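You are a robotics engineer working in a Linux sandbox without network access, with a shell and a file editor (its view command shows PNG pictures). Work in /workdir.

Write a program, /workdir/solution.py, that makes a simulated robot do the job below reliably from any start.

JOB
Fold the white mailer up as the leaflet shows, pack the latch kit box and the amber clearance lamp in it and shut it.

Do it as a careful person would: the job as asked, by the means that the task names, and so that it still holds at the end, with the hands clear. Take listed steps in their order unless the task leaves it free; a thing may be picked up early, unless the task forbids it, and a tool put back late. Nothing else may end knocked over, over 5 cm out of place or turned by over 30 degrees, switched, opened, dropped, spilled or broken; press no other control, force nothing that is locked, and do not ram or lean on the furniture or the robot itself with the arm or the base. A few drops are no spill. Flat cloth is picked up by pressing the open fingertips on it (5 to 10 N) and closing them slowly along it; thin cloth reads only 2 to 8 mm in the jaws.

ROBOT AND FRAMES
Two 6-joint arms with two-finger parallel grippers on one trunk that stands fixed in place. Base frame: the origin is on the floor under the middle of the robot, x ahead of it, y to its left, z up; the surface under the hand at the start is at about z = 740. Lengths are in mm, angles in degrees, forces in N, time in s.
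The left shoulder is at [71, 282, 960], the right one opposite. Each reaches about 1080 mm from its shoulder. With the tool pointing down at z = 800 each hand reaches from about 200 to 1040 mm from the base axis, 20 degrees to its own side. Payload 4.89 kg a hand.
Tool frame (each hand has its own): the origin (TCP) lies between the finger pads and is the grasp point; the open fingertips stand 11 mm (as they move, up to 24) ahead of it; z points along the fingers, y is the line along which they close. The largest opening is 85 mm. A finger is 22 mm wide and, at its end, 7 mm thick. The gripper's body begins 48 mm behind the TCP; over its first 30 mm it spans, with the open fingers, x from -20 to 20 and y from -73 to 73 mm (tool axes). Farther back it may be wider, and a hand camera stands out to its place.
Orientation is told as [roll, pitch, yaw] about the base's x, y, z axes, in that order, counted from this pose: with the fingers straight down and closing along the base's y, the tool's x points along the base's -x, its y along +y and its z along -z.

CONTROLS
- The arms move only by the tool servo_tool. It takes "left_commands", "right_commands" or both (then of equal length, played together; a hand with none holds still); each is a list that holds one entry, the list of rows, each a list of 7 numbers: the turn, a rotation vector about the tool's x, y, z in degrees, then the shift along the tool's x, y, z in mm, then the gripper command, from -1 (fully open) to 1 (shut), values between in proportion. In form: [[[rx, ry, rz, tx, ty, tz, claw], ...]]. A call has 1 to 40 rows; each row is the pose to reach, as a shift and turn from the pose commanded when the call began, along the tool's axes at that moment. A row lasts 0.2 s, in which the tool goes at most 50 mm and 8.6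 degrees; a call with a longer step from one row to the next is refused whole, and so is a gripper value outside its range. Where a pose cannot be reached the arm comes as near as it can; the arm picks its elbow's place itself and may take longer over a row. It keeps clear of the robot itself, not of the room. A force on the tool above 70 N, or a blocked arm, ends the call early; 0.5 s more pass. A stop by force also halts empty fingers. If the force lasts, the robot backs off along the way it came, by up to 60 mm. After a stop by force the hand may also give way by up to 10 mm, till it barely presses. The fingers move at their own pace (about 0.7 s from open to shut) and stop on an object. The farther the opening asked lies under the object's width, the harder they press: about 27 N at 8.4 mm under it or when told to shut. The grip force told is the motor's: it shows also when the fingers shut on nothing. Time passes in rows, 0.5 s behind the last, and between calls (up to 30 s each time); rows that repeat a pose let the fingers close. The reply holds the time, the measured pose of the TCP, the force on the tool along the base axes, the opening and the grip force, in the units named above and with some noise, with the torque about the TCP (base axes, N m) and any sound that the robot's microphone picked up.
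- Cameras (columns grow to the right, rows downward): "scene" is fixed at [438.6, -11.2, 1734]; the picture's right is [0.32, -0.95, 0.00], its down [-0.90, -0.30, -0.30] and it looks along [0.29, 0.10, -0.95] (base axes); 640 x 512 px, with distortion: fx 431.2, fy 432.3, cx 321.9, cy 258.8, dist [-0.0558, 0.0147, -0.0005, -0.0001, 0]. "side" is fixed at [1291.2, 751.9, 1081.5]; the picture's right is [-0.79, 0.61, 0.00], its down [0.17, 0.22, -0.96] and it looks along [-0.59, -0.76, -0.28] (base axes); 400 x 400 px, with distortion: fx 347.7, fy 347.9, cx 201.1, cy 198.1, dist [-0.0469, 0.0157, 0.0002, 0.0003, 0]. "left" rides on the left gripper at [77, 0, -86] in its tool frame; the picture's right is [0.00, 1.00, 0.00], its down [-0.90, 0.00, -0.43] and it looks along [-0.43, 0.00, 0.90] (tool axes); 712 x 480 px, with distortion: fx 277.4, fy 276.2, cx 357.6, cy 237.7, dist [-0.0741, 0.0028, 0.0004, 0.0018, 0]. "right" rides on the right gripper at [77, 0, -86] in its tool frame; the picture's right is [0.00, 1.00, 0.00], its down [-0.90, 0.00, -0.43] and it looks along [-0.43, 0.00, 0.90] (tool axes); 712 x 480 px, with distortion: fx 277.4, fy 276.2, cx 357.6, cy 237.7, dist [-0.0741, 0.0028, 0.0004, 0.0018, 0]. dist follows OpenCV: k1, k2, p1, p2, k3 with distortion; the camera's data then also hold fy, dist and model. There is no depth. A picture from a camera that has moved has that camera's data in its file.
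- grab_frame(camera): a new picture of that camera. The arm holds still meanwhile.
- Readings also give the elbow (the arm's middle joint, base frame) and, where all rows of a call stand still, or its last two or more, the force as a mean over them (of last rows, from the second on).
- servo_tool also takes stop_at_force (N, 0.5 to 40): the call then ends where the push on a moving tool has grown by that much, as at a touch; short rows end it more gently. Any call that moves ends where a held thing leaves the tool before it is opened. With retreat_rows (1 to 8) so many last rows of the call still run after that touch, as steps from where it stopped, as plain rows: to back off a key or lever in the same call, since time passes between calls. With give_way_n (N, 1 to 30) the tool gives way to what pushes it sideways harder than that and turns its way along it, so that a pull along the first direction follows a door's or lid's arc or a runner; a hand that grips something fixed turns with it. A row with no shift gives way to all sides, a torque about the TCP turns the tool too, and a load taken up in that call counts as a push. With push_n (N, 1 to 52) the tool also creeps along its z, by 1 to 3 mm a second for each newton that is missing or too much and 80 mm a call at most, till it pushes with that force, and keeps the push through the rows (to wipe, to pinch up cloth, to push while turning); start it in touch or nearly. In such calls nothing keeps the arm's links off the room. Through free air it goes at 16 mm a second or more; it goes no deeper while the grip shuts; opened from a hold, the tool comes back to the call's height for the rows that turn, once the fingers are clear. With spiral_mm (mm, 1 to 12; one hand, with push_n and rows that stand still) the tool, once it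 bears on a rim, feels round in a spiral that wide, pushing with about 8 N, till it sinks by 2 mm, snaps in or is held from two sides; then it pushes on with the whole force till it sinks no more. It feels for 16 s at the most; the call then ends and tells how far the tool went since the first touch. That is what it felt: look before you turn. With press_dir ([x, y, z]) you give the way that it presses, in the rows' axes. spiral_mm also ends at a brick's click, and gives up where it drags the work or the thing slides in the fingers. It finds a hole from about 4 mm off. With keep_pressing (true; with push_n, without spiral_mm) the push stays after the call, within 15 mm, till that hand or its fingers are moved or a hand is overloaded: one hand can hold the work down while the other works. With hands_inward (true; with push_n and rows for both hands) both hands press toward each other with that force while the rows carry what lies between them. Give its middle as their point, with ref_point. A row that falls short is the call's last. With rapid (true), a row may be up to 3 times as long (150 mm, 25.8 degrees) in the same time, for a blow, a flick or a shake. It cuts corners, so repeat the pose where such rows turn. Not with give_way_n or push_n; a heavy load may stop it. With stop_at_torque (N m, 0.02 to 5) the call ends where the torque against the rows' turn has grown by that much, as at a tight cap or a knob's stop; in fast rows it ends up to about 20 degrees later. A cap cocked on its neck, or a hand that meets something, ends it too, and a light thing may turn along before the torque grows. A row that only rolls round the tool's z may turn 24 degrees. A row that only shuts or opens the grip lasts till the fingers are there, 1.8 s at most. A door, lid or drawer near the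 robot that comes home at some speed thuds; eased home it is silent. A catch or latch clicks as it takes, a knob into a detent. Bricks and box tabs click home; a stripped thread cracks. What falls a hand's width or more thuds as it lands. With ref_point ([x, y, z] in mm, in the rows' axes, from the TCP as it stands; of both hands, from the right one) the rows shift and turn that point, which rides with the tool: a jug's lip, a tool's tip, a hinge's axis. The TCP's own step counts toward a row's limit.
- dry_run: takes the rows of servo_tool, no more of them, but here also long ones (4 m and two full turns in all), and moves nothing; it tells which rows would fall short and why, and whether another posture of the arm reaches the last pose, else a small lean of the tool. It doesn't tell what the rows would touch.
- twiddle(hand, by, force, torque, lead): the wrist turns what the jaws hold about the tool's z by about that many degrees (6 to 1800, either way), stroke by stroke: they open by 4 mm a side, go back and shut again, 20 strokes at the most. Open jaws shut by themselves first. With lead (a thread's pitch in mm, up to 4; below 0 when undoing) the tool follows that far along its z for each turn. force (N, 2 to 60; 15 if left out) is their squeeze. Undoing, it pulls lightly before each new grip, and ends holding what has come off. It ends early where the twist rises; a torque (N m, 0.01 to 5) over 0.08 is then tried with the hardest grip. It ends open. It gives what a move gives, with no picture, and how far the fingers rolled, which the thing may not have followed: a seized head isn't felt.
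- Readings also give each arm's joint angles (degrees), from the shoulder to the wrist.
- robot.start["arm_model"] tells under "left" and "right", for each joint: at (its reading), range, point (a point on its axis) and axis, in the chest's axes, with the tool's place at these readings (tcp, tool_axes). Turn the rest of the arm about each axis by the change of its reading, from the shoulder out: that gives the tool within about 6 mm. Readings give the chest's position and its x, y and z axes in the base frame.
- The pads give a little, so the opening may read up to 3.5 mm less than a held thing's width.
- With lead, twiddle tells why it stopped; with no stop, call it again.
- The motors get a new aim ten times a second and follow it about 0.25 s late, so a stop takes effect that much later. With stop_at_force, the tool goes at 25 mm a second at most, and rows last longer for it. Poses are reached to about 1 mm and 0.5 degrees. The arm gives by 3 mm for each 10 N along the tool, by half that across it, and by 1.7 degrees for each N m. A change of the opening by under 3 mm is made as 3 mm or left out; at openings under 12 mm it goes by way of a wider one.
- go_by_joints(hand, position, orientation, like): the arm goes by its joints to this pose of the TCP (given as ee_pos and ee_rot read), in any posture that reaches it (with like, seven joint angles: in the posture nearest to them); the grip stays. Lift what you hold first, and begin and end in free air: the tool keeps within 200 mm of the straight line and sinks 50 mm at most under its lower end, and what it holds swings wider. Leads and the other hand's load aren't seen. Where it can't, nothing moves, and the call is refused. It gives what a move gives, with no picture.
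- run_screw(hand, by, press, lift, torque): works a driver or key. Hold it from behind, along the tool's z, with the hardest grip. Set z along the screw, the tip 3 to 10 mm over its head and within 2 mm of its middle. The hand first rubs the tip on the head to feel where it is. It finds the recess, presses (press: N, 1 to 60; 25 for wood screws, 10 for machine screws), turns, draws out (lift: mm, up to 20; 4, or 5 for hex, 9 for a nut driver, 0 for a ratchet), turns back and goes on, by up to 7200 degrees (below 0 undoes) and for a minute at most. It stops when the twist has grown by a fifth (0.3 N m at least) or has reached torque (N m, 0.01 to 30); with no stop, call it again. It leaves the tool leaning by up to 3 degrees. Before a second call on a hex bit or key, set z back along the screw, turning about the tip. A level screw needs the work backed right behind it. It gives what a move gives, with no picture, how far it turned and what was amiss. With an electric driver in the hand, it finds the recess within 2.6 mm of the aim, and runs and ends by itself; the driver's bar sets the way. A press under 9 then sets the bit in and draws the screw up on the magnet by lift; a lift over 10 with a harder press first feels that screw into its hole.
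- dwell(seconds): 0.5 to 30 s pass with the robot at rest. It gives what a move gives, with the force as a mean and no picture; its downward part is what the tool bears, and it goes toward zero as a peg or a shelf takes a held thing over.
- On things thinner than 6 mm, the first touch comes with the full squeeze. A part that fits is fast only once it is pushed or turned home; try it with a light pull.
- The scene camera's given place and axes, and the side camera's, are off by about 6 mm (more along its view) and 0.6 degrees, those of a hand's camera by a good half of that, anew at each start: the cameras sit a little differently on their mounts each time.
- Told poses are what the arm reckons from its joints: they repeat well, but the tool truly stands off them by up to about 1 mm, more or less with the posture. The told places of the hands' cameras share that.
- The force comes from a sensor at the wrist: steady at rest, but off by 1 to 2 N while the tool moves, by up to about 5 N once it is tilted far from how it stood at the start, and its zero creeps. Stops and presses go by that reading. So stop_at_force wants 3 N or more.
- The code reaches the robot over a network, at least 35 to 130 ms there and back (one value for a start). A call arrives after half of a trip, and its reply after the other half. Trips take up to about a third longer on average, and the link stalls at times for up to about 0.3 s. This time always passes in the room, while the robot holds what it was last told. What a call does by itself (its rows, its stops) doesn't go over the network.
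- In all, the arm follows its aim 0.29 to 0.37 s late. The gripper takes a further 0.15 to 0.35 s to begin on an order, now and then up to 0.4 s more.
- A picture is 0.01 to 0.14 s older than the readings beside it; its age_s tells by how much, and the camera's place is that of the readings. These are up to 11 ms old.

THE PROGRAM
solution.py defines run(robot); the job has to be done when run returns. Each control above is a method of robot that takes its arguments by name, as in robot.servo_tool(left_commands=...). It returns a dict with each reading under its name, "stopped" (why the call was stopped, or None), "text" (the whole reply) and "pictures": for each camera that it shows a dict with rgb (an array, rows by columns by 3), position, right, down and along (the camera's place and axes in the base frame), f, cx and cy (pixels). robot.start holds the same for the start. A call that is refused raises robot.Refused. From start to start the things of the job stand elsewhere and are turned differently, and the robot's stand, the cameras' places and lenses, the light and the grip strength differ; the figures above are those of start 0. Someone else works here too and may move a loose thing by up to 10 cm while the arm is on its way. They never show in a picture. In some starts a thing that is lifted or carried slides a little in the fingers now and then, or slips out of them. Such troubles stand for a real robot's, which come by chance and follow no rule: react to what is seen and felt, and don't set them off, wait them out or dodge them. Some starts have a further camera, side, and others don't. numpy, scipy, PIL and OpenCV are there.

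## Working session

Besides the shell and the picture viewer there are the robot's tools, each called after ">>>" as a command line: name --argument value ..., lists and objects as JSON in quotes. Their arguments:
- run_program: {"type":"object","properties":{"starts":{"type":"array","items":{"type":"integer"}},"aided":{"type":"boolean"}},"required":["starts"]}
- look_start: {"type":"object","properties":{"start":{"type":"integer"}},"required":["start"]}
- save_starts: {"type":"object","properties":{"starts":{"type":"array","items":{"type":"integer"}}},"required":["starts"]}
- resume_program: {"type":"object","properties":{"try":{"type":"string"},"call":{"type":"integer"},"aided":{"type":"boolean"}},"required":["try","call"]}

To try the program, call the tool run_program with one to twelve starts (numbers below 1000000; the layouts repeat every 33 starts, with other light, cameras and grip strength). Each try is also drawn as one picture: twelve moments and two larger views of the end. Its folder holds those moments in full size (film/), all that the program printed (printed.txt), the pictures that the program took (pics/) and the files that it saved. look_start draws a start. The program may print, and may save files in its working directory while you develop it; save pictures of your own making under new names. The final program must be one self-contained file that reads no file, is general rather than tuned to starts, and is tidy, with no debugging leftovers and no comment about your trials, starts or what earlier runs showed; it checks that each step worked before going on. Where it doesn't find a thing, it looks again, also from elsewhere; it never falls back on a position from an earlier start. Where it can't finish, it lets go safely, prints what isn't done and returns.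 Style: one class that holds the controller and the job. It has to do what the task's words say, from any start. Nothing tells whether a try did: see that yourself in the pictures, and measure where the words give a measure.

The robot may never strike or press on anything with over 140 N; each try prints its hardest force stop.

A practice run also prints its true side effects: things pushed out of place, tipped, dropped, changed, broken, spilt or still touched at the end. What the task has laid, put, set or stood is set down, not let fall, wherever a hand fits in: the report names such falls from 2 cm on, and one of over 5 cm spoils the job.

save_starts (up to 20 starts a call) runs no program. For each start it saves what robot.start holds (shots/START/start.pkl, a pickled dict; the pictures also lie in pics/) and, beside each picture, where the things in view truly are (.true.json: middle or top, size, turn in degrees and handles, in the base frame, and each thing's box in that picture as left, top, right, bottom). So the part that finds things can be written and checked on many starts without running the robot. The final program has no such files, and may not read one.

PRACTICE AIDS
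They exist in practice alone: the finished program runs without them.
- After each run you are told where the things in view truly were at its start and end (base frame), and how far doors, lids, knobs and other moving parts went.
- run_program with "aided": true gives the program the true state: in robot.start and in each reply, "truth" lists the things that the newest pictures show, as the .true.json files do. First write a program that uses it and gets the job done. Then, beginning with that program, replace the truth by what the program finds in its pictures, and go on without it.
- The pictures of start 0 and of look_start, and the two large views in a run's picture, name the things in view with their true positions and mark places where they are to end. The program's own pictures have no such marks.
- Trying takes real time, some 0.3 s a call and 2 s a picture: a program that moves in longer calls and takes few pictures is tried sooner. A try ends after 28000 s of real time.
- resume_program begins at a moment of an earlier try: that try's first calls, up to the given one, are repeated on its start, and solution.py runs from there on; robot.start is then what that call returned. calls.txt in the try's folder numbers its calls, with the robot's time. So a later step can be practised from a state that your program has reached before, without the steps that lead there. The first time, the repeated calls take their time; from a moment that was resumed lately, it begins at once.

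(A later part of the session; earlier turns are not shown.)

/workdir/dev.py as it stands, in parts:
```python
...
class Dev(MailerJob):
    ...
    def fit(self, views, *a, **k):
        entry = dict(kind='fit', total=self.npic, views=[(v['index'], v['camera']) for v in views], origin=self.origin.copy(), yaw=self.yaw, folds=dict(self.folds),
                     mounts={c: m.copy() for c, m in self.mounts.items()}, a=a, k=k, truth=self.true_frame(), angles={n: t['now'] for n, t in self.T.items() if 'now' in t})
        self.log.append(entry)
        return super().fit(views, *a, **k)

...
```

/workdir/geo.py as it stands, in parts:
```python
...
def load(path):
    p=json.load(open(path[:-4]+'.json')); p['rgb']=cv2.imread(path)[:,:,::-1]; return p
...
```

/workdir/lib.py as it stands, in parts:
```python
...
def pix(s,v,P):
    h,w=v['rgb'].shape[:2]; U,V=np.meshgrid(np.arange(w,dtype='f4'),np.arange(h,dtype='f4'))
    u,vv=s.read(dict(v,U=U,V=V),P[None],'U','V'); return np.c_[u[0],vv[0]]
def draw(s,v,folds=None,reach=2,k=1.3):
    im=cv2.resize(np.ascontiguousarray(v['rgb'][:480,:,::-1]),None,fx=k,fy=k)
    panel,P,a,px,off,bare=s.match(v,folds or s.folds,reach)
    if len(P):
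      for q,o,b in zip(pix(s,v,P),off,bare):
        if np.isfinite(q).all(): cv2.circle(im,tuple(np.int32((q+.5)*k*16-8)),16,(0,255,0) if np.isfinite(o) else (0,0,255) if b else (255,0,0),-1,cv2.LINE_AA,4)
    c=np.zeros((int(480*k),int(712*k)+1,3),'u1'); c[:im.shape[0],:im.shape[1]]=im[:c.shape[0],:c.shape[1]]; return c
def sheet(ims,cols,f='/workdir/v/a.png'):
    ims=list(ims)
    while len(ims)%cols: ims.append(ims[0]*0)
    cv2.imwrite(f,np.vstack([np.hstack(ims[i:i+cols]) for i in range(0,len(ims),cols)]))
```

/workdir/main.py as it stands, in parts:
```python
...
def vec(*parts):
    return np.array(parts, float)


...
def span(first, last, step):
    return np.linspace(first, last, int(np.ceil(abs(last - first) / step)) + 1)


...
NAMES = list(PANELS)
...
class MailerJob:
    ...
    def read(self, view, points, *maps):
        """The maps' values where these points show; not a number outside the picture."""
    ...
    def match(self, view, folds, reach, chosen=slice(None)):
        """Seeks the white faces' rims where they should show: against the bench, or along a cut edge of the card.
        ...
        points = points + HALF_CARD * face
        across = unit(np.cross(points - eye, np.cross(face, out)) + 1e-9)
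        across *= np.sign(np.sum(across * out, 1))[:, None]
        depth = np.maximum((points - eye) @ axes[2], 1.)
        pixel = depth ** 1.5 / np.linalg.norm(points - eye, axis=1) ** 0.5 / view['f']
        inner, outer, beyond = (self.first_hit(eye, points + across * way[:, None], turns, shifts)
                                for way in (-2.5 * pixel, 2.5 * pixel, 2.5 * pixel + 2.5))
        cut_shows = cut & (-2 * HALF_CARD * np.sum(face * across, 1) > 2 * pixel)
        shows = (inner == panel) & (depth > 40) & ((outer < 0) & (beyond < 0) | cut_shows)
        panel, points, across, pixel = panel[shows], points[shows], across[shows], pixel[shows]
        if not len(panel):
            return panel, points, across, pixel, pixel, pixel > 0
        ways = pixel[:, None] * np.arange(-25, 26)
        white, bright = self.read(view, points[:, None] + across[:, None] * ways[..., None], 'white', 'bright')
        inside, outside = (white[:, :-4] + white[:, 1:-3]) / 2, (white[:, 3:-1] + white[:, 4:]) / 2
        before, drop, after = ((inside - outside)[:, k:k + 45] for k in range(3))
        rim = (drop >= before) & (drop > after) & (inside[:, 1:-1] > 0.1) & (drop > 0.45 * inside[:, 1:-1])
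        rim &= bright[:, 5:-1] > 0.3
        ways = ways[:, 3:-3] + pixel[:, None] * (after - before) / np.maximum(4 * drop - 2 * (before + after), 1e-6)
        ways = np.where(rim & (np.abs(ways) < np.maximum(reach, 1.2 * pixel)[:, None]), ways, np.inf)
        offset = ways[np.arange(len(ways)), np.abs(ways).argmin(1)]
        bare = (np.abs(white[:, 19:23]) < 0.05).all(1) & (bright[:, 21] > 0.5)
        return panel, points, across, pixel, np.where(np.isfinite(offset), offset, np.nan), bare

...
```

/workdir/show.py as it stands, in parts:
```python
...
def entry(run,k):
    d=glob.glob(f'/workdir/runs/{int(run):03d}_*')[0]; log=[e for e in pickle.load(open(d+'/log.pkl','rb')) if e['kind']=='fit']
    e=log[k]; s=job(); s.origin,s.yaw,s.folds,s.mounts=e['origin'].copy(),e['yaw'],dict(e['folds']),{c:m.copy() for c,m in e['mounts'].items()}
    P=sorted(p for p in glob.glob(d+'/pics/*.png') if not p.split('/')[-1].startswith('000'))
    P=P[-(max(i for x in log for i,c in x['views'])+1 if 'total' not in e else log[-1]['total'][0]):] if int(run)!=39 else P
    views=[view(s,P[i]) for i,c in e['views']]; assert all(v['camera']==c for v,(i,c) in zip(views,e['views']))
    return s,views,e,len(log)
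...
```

View /workdir/v/a.png

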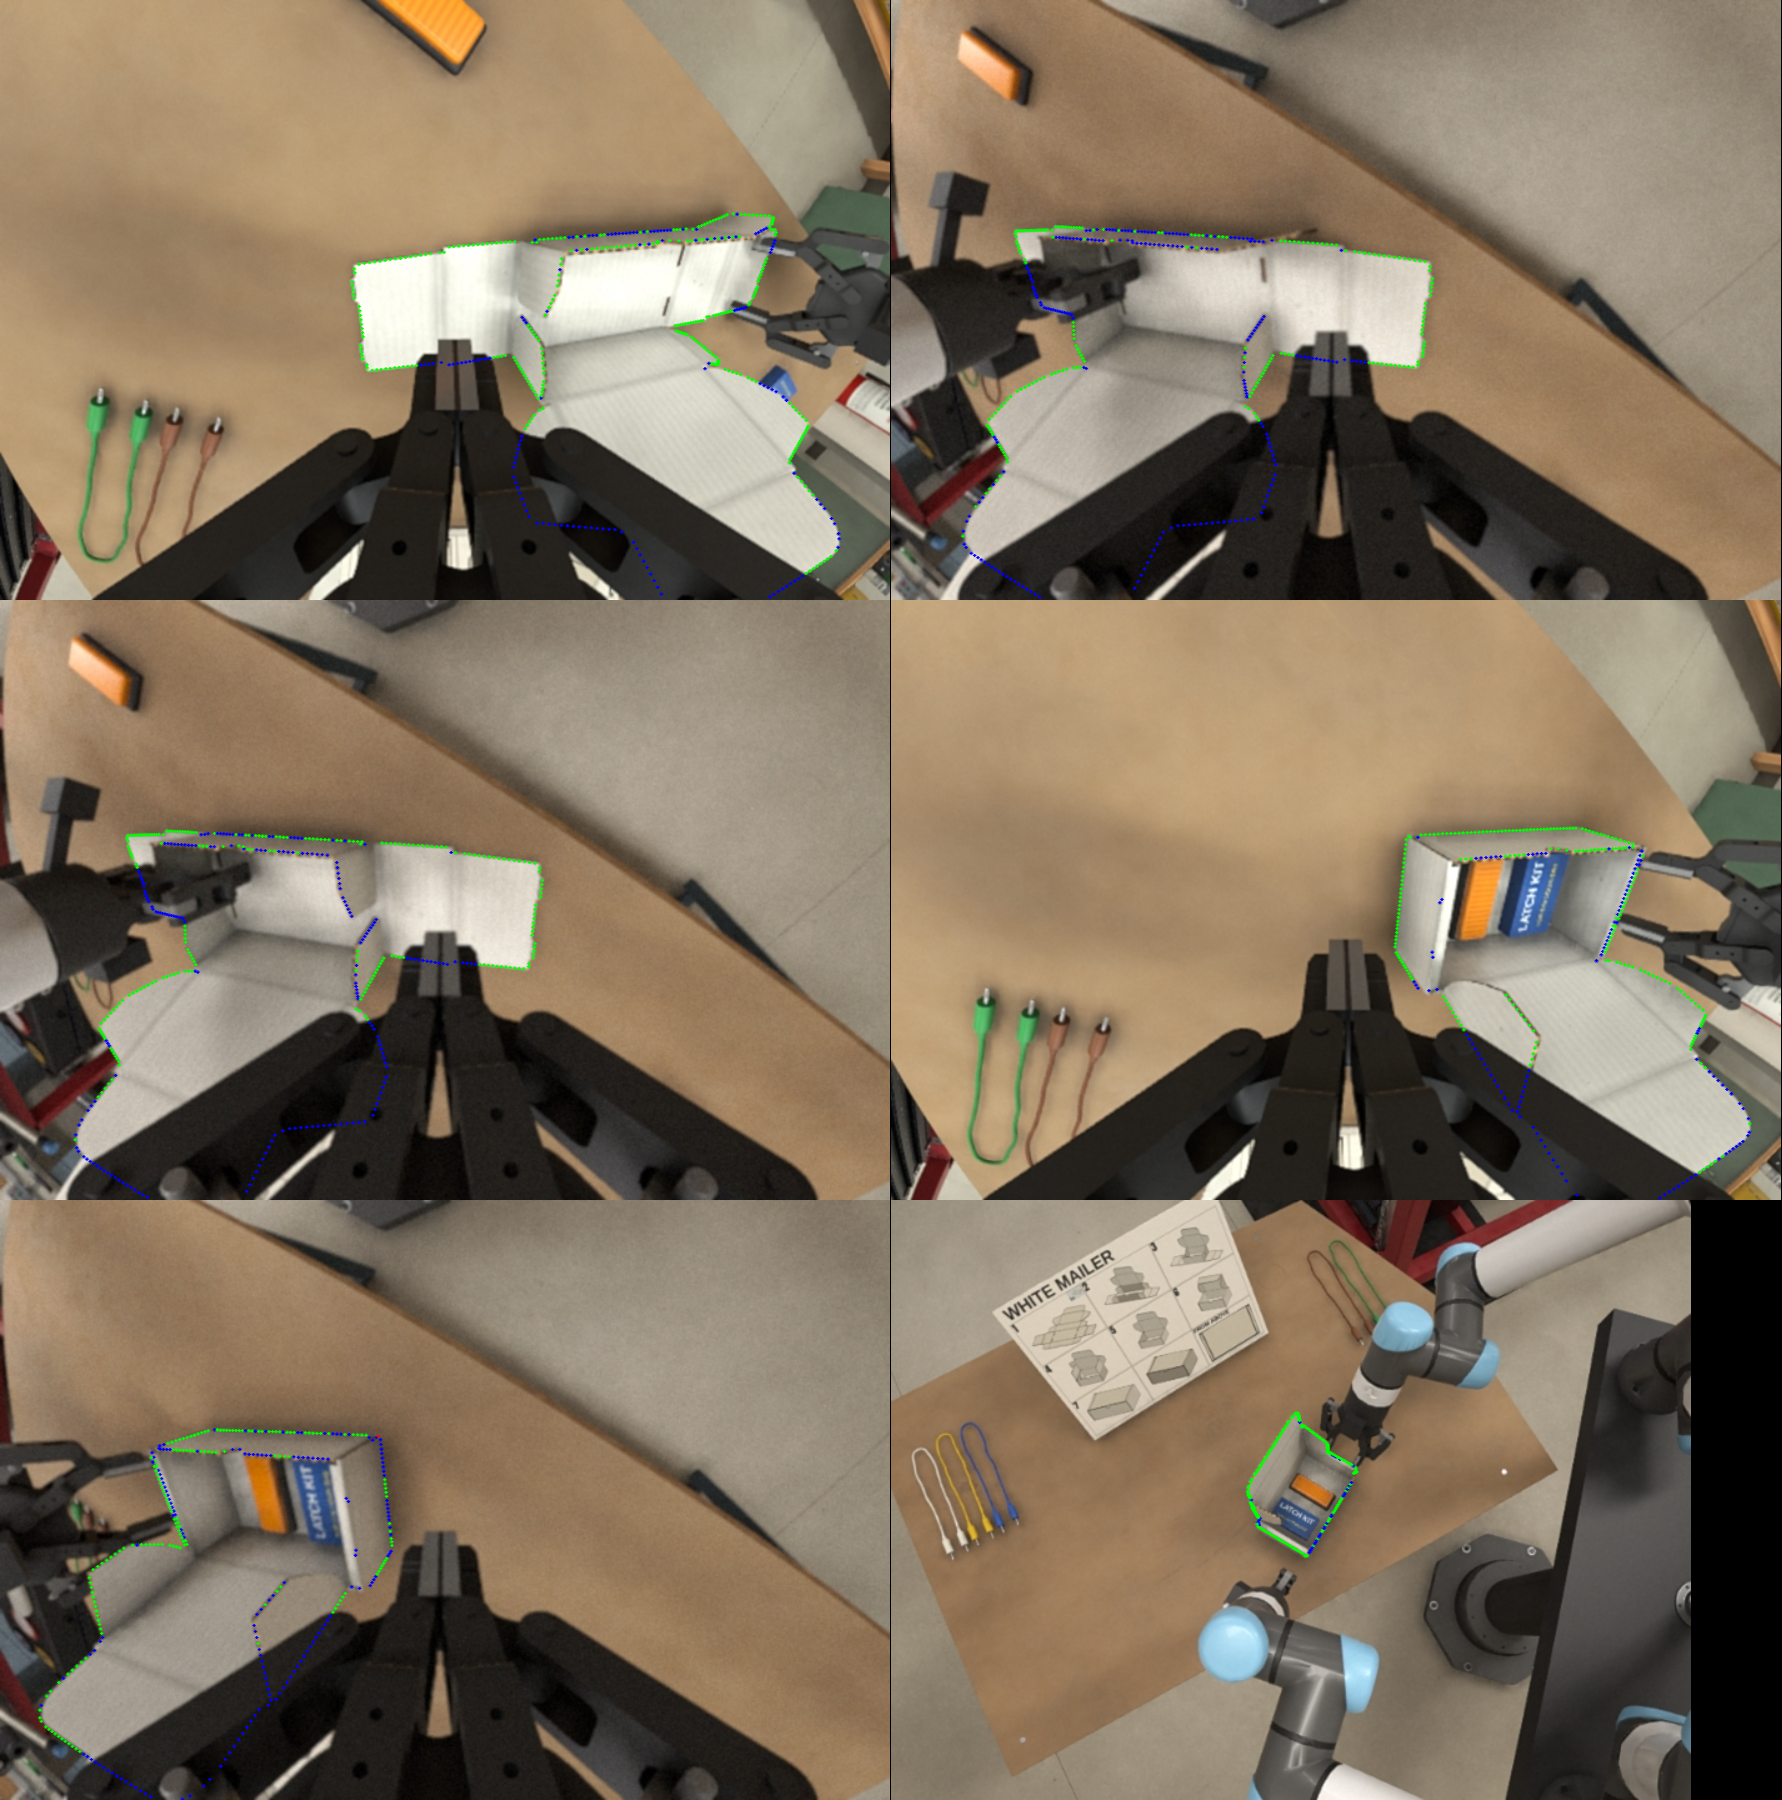

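```bash
cd /workdir && cat > prof.py <<'E'
from show import *
run=sys.argv[1]; d=glob.glob(f'/workdir/runs/{int(run):03d}_*')[0]; log=pickle.load(open(d+'/log.pkl','rb'))
k=-1; np.set_printoptions(precision=2)
for e in log:
    if e['kind']=='fit': k+=1
    elif 'ear' in e['name'] or 'wing' in e['name']:
        s,views,f,n=entry(run,k); s.folds.update({a:b for a,b in f['angles'].items() if a in s.folds})
        if e['name'] not in f['angles']: s.folds[e['name']]=88
        v=[v for v in views if v['camera']==e['name'].split()[0]][0]
        panel,P,a,px,off,bare=s.match(v,s.folds,2.,s.swings[s.mark_panel,NAMES.index(e['name'])])
        w,t,b=s.read(v,P[:,None]+a[:,None]*(px[:,None]*np.arange(-7,10))[...,None],'white','tint','bright')
        sel=(w[:,-1]>0.15)&(w[:,0]>0.15)
        print(e['name'],len(P),sel.sum(),px.mean()); print('  white',w[sel].mean(0),'\n  tint ',t[sel].mean(0), '\n sd',t[sel].std(0))
E
python3 prof.py 41
```

```text
right back ear 34 19 1.0076170565889844
  white [0.29 0.29 0.29 0.29 0.29 0.26 0.2  0.14 0.13 0.18 0.24 0.27 0.29 0.29 0.29 0.3  0.3 ] 
  tint  [1.43 1.43 1.43 1.43 1.42 1.39 1.33 1.25 1.24 1.3  1.38 1.42 1.44 1.45 1.45 1.45 1.45] 
 sd [0.02 0.02 0.01 0.02 0.02 0.03 0.04 0.05 0.08 0.09 0.07 0.04 0.03 0.03 0.03 0.03 0.03]
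right front ear 12 12 0.8331902704069011
  white [0.32 0.32 0.32 0.32 0.32 0.29 0.24 0.17 0.15 0.21 0.32 0.4  0.43 0.44 0.44 0.44 0.44] 
  tint  [1.44 1.44 1.44 1.44 1.43 1.39 1.32 1.25 1.22 1.28 1.39 1.46 1.49 1.49 1.49 1.49 1.49] 
 sd [0.   0.01 0.01 0.   0.01 0.02 0.03 0.03 0.02 0.04 0.03 0.02 0.01 0.01 0.01 0.01 0.01]
left back ear 35 18 1.019434154019067
  white [0.22 0.21 0.21 0.21 0.2  0.17 0.14 0.12 0.14 0.2  0.25 0.29 0.3  0.3  0.3  0.31 0.31] 
  tint  [1.35 1.35 1.34 1.34 1.32 1.29 1.26 1.23 1.27 1.34 1.41 1.45 1.46 1.47 1.47 1.47 1.47] 
 sd [0.03 0.02 0.02 0.02 0.03 0.04 0.05 0.06 0.08 0.08 0.06 0.04 0.03 0.03 0.03 0.03 0.03]
left front ear 12 12 0.857385512544185
  white [0.23 0.23 0.23 0.23 0.22 0.19 0.16 0.16 0.19 0.27 0.35 0.41 0.43 0.44 0.44 0.44 0.44] 
  tint  [1.38 1.37 1.37 1.36 1.35 1.31 1.26 1.25 1.28 1.36 1.44 1.48 1.5  1.51 1.51 1.51 1.51] 
 sd [0.01 0.01 0.01 0.01 0.01 0.02 0.02 0.02 0.04 0.04 0.03 0.01 0.01 0.01 0.01 0.01 0.01]
right wing 46 13 0.7047278511483465
  white [0.3  0.3  0.3  0.3  0.3  0.27 0.2  0.13 0.09 0.12 0.2  0.27 0.29 0.3  0.3  0.31 0.31] 
  tint  [1.43 1.43 1.43 1.43 1.42 1.39 1.32 1.23 1.17 1.22 1.32 1.39 1.43 1.44 1.45 1.45 1.45] 
 sd [0.   0.   0.   0.   0.   0.01 0.01 0.02 0.02 0.05 0.05 0.02 0.01 0.01 0.01 0.01 0.01]
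left wing 46 13 0.718402628500285
  white [0.19 0.19 0.19 0.18 0.17 0.14 0.11 0.1  0.13 0.2  0.25 0.28 0.28 0.28 0.29 0.28 0.28] 
  tint  [1.31 1.31 1.31 1.3  1.28 1.24 1.2  1.19 1.25 1.33 1.4  1.43 1.44 1.44 1.44 1.44 1.44] 
 sd [0.01 0.01 0.01 0.02 0.03 0.04 0.04 0.04 0.03 0.02 0.02 0.01 0.01 0.01 0.01 0.01 0.01]
```

```bash
cd /workdir && python3 - <<'E'
s=open('main.py').read()
def rep(a,b):
    global s
    assert s.count(a)==1,a
    s=s.replace(a,b)
rep("""        shows = (inner == panel) & (depth > 40) & ((outer < 0) & (beyond < 0) | cut_shows)
        panel, points, across, pixel = panel[shows], points[shows], across[shows], pixel[shows]
""","""        free = (outer < 0) & (beyond < 0)
        shows = (inner == panel) & (depth > 40) & (free | cut_shows)
        panel, points, across, pixel, free = (part[shows] for part in (panel, points, across, pixel, free))
""")
rep("""        rim = (drop >= before) & (drop > after) & (inside[:, 1:-1] > 0.1) & (drop > 0.45 * inside[:, 1:-1])
        rim &= bright[:, 5:-1] > 0.3
""","""        rim = (drop >= before) & (drop > after) & (inside[:, 1:-1] > 0.1) & (bright[:, 5:-1] > 0.3)
        rim &= drop > np.where(free, 0.4, 0.2)[:, None] * inside[:, 1:-1]
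""")
rep("""        bare = (np.abs(white[:, 19:23]) < 0.05).all(1) & (bright[:, 21] > 0.5)
""","""        bare = (np.abs(white[:, 19:23]) < 0.05).all(1) & (bright[:, 21] > 0.5) | free & (white[:, 23:31] > 0.15).all(1)
""")
open('main.py','w').write(s)
E
cat > scan2.py <<'E'
from show import *
for run in sys.argv[1:]:
  d=glob.glob(f'/workdir/runs/{int(run):03d}_*')[0]; log=pickle.load(open(d+'/log.pkl','rb')); k=-1
  for e in log:
    if e['kind']=='fit': k+=1
    else:
        name=e['name']; s,views,f,n=entry(run,k); s.folds.update({a:b for a,b in f['angles'].items() if a in s.folds and a!=name})
        A=span(0,120 if name!='lid' else 95,5)
        for ch in (s.swings[s.mark_panel,NAMES.index(name)],slice(None)):
            S=np.array([sum(np.isfinite(o).sum()-0.5*b.sum() for *_,o,b in [s.match(v,{**s.folds,name:a},2.,ch) for v in views]) for a in A])
            if isinstance(ch,slice): S-=np.median(S)
            print(f'{name:17s}',f['angles'].get(name),A[S.argmax()],' '.join(f'{x:.0f}' for x in S))
E
python3 scan2.py 41 42
```

```text
back wall         19.4 20.0 -56 -26 8 96 266 90 -6 -49 -100 -120 -130 -118 -112 -113 -108 -106 -104 -102 -92 -73 -58 -90 -94 -98 -88
back wall         19.4 20.0 44 74 108 196 367 191 93 50 0 -21 -32 -21 -15 -16 -12 -11 -9 -8 0 9 25 4 -0 -6 -2
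back wall         90.1 90.0 -184 -182 -182 -183 -182 -176 -183 -186 -177 -178 -178 -172 -150 -128 -130 -114 -72 -18 210 5 -38 -72 -80 -77 -81
back wall         90.1 90.0 -36 -37 -38 -40 -42 -36 -43 -42 -32 -32 -30 -24 0 22 22 40 86 141 364 155 108 80 66 63 54
front wall        26.8 25.0 -48 -42 -34 -12 134 244 172 50 19 -23 -30 -37 -77 -70 -41 -75 -69 -50 -54 -74 -72 -55 -64 -66 -70
front wall        26.8 25.0 30 34 45 66 212 321 249 126 94 52 43 35 -8 -4 0 -6 -14 -10 -10 -6 -8 -4 -6 -10 -10
front wall        None 90.0 -104 -104 -105 -104 -104 -104 -105 -105 -104 -102 -88 -83 -74 -47 -28 48 64 94 114 78 66 58 56 50 48
front wall        None 90.0 -43 -41 -42 -41 -42 -42 -42 -44 -41 -35 -20 -12 0 30 91 133 149 220 242 163 141 131 125 119 118
right back ear    88.0 85.0 -4 -3 -2 2 0 -1 -1 0 0 4 6 6 3 12 16 16 19 36 25 18 17 15 14 14 14
right back ear    88.0 85.0 -28 -26 -22 -20 -18 -19 -17 -14 -12 -8 -3 0 -1 6 12 13 17 34 24 17 16 14 12 12 12
right front ear   85.9 80.0 14 11 11 8 8 6 5 5 4 5 3 3 2 3 5 8 15 15 8 6 5 5 5 3 2
right front ear   85.9 85.0 1 0 -4 -5 -3 -4 -3 -3 -2 0 -2 -1 -2 -1 2 5 12 13 7 5 4 4 4 2 2
left back ear     None 85.0 -8 -6 -4 -0 0 -1 1 -2 0 2 4 5 0 8 12 17 17 34 20 21 21 22 22 22 22
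left back ear     None 85.0 -46 -42 -40 -34 -33 -32 -27 -26 -22 -16 -9 -1 3 10 4 6 5 21 7 7 5 5 4 2 0
left front ear    88.4 85.0 11 3 1 1 1 0 0 0 0 2 1 1 2 2 3 7 14 17 13 10 10 10 10 10 9
left front ear    88.4 85.0 -3 -8 -8 -6 -4 -4 -2 -2 -2 0 -1 -1 0 -1 0 4 11 14 10 7 7 8 8 8 7
front wall        89.0 90.0 -98 -98 -93 -94 -92 -92 -87 -84 -82 -82 -74 -70 -54 -36 2 45 46 70 100 54 58 58 54 49 42
front wall        89.0 90.0 -41 -42 -38 -41 -41 -42 -38 -34 -32 -31 -24 -18 0 16 78 122 118 160 192 132 132 132 130 125 118
back wall         90.8 90.0 -122 -119 -113 -114 -118 -120 -118 -114 -112 -111 -112 -106 -100 -99 -103 -96 -80 -24 196 14 -16 -14 -41 -42 -45
back wall         90.8 90.0 -32 -28 -22 -24 -28 -30 -26 -18 -16 -15 -15 -8 2 4 0 6 22 79 295 98 71 88 62 61 58
left inner wall   18.8 20.0 10 12 25 56 60 24 0 -6 -12 -13 -11 -12 -12 -9 -8 -4 -9 -10 -1 -16 -11 -8 -7 -8 -9
left inner wall   18.8 20.0 20 22 36 67 70 34 10 5 -0 -2 -0 -1 -1 1 2 -4 -9 -11 -1 -5 0 2 1 -2 -7
left outer wall   None 90.0 -32 -44 -56 -48 -38 -29 -29 -32 -31 -34 -53 -54 -37 -32 4 9 12 18 30 20 16 16 19 17 18
left outer wall   None 110.0 0 -12 -25 -16 -8 0 -0 -4 -4 -8 -30 -33 -14 -7 29 32 35 32 48 44 46 47 51 49 50
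right inner wall  18.5 20.0 30 42 60 86 107 72 48 36 18 8 6 2 -4 -4 -6 4 -4 -16 -12 -15 -20 -12 -14 -10 -12
right inner wall  18.5 20.0 35 48 66 94 116 78 52 41 24 12 11 7 0 0 -2 -2 -10 -12 -8 -12 -16 -22 -22 -20 -12
right outer wall  None 85.0 -35 -47 -52 -50 -43 -38 -42 -42 -44 -40 -37 -28 -14 -13 16 22 30 92 70 27 -8 10 20 25 30
right outer wall  None 85.0 -38 -49 -54 -52 -46 -42 -45 -44 -42 -38 -33 -18 0 4 30 38 44 104 80 35 4 20 24 27 30
right wing        93.5 95.0 -25 -24 -25 -26 -26 -26 -26 -24 -24 -20 -14 -10 -2 3 1 6 12 15 34 42 14 10 8 7 8
right wing        93.5 95.0 -26 -25 -26 -27 -27 -27 -26 -26 -24 -20 -16 -6 2 2 0 6 12 14 34 44 14 12 10 8 6
left wing         95.6 95.0 -22 -22 -22 -23 -21 -20 -19 -18 -12 -4 -1 -5 4 7 9 14 16 22 28 40 26 29 24 22 22
left wing         95.6 95.0 -48 -46 -46 -46 -44 -42 -41 -38 -30 -20 -9 -3 2 3 4 11 9 10 13 23 8 9 2 0 0
tuck flap         48.7 50.0 -24 -7 -5 -3 -2 36 36 37 44 41 52 48 46 43 44 43 44 42 42 43 44 46 41 42 44
tuck flap         48.7 50.0 -62 -46 -44 -8 -8 1 -1 0 7 5 14 10 8 4 4 3 3 0 -2 -2 -3 -2 -6 -4 0
lid               None 60.0 -90 -88 -79 -50 -106 -114 -122 -106 -93 -63 -20 36 151 10 -46 -56 -65 -58 -4 12
lid               None 60.0 -52 -50 -41 -8 -62 -66 -68 -46 -12 25 112 146 256 87 22 12 2 -2 16 20
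lid               91.5 80.0 -100 -106 -124 -88 -57 -50 -43 4 9 72 102 112 114 116 164 186 208 196 120 120
lid               91.5 95.0 -83 -94 -115 -86 -62 -61 -64 -25 -27 47 29 14 7 2 -2 17 108 127 158 159
```

```bash
cd /workdir && cat > zoom.py <<'E'
"""zoom.py run fit-index: close-ups of the model (true angles) over the pictures"""
from show import *
s,views,e,n=entry(sys.argv[1],int(sys.argv[2])); s.folds.update({k:v for k,v in e['angles'].items() if k in s.folds})
for a in sys.argv[3:]:
    if '=' in a: k,v=a.split('='); s.folds[k.replace('_',' ')]=float(v)
s.true_frame=lambda:e['truth']; s.locked|=set(NAMES[:3])
if 'nofit' not in sys.argv: s.fit(views)
print({k:round(v,1) for k,v in s.folds.items()}); ims=[]
for v in views[:2]:
    c=pix(s,v,vec((0,0,40)))[0]; c=c if np.isfinite(c).all() else vec(356,200); k=3.
    im=draw(s,v,k=k); x,y=np.int32(np.clip(c*k-(450,400),0,(712*3-900,480*3-800))); ims.append(im[y:y+800,x:x+900])
sheet(ims,2)
E
python3 - <<'E'
import pickle
log=pickle.load(open('/workdir/runs/041_start1/log.pkl','rb')); k=-1
for e in log:
    if e['kind']=='fit': k+=1
    else: print(k,e['name'],end='; ')
E
python3 zoom.py 41 40 left_outer_wall=89.6 right_outer_wall=89.6
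```

```text
9 back wall; 11 back wall; 14 front wall; 17 front wall; 19 right back ear; 21 right front ear; 24 left back ear; 26 left front ear; 28 front wall; 30 back wall; 32 left inner wall; 34 left outer wall; 37 right inner wall; 39 right outer wall; 44 right wing; 47 left wing; 49 tuck flap; 52 lid;    fit [662.    1.2] -105.0 moved [0.8 0.  0. ] n 555/55 sd 0.24 ERR [-0.2 -0. ] -0.0
{'floor': 0.0, 'front wall': 89.3, 'back wall': 90.2, 'lid': np.float64(-7.3), 'tuck flap': np.float64(0.3), 'left front ear': np.float64(89.5), 'left back ear': np.float64(89.5), 'left outer wall': np.float64(88.4), 'left wall top': np.float64(93.0), 'left inner wall': np.float64(86.0), 'left wing': np.float64(1.2), 'right front ear': np.float64(90.1), 'right back ear': np.float64(90.0), 'right outer wall': np.float64(88.6), 'right wall top': np.float64(92.9), 'right inner wall': np.float64(86.3), 'right wing': np.float64(1.5)}
```

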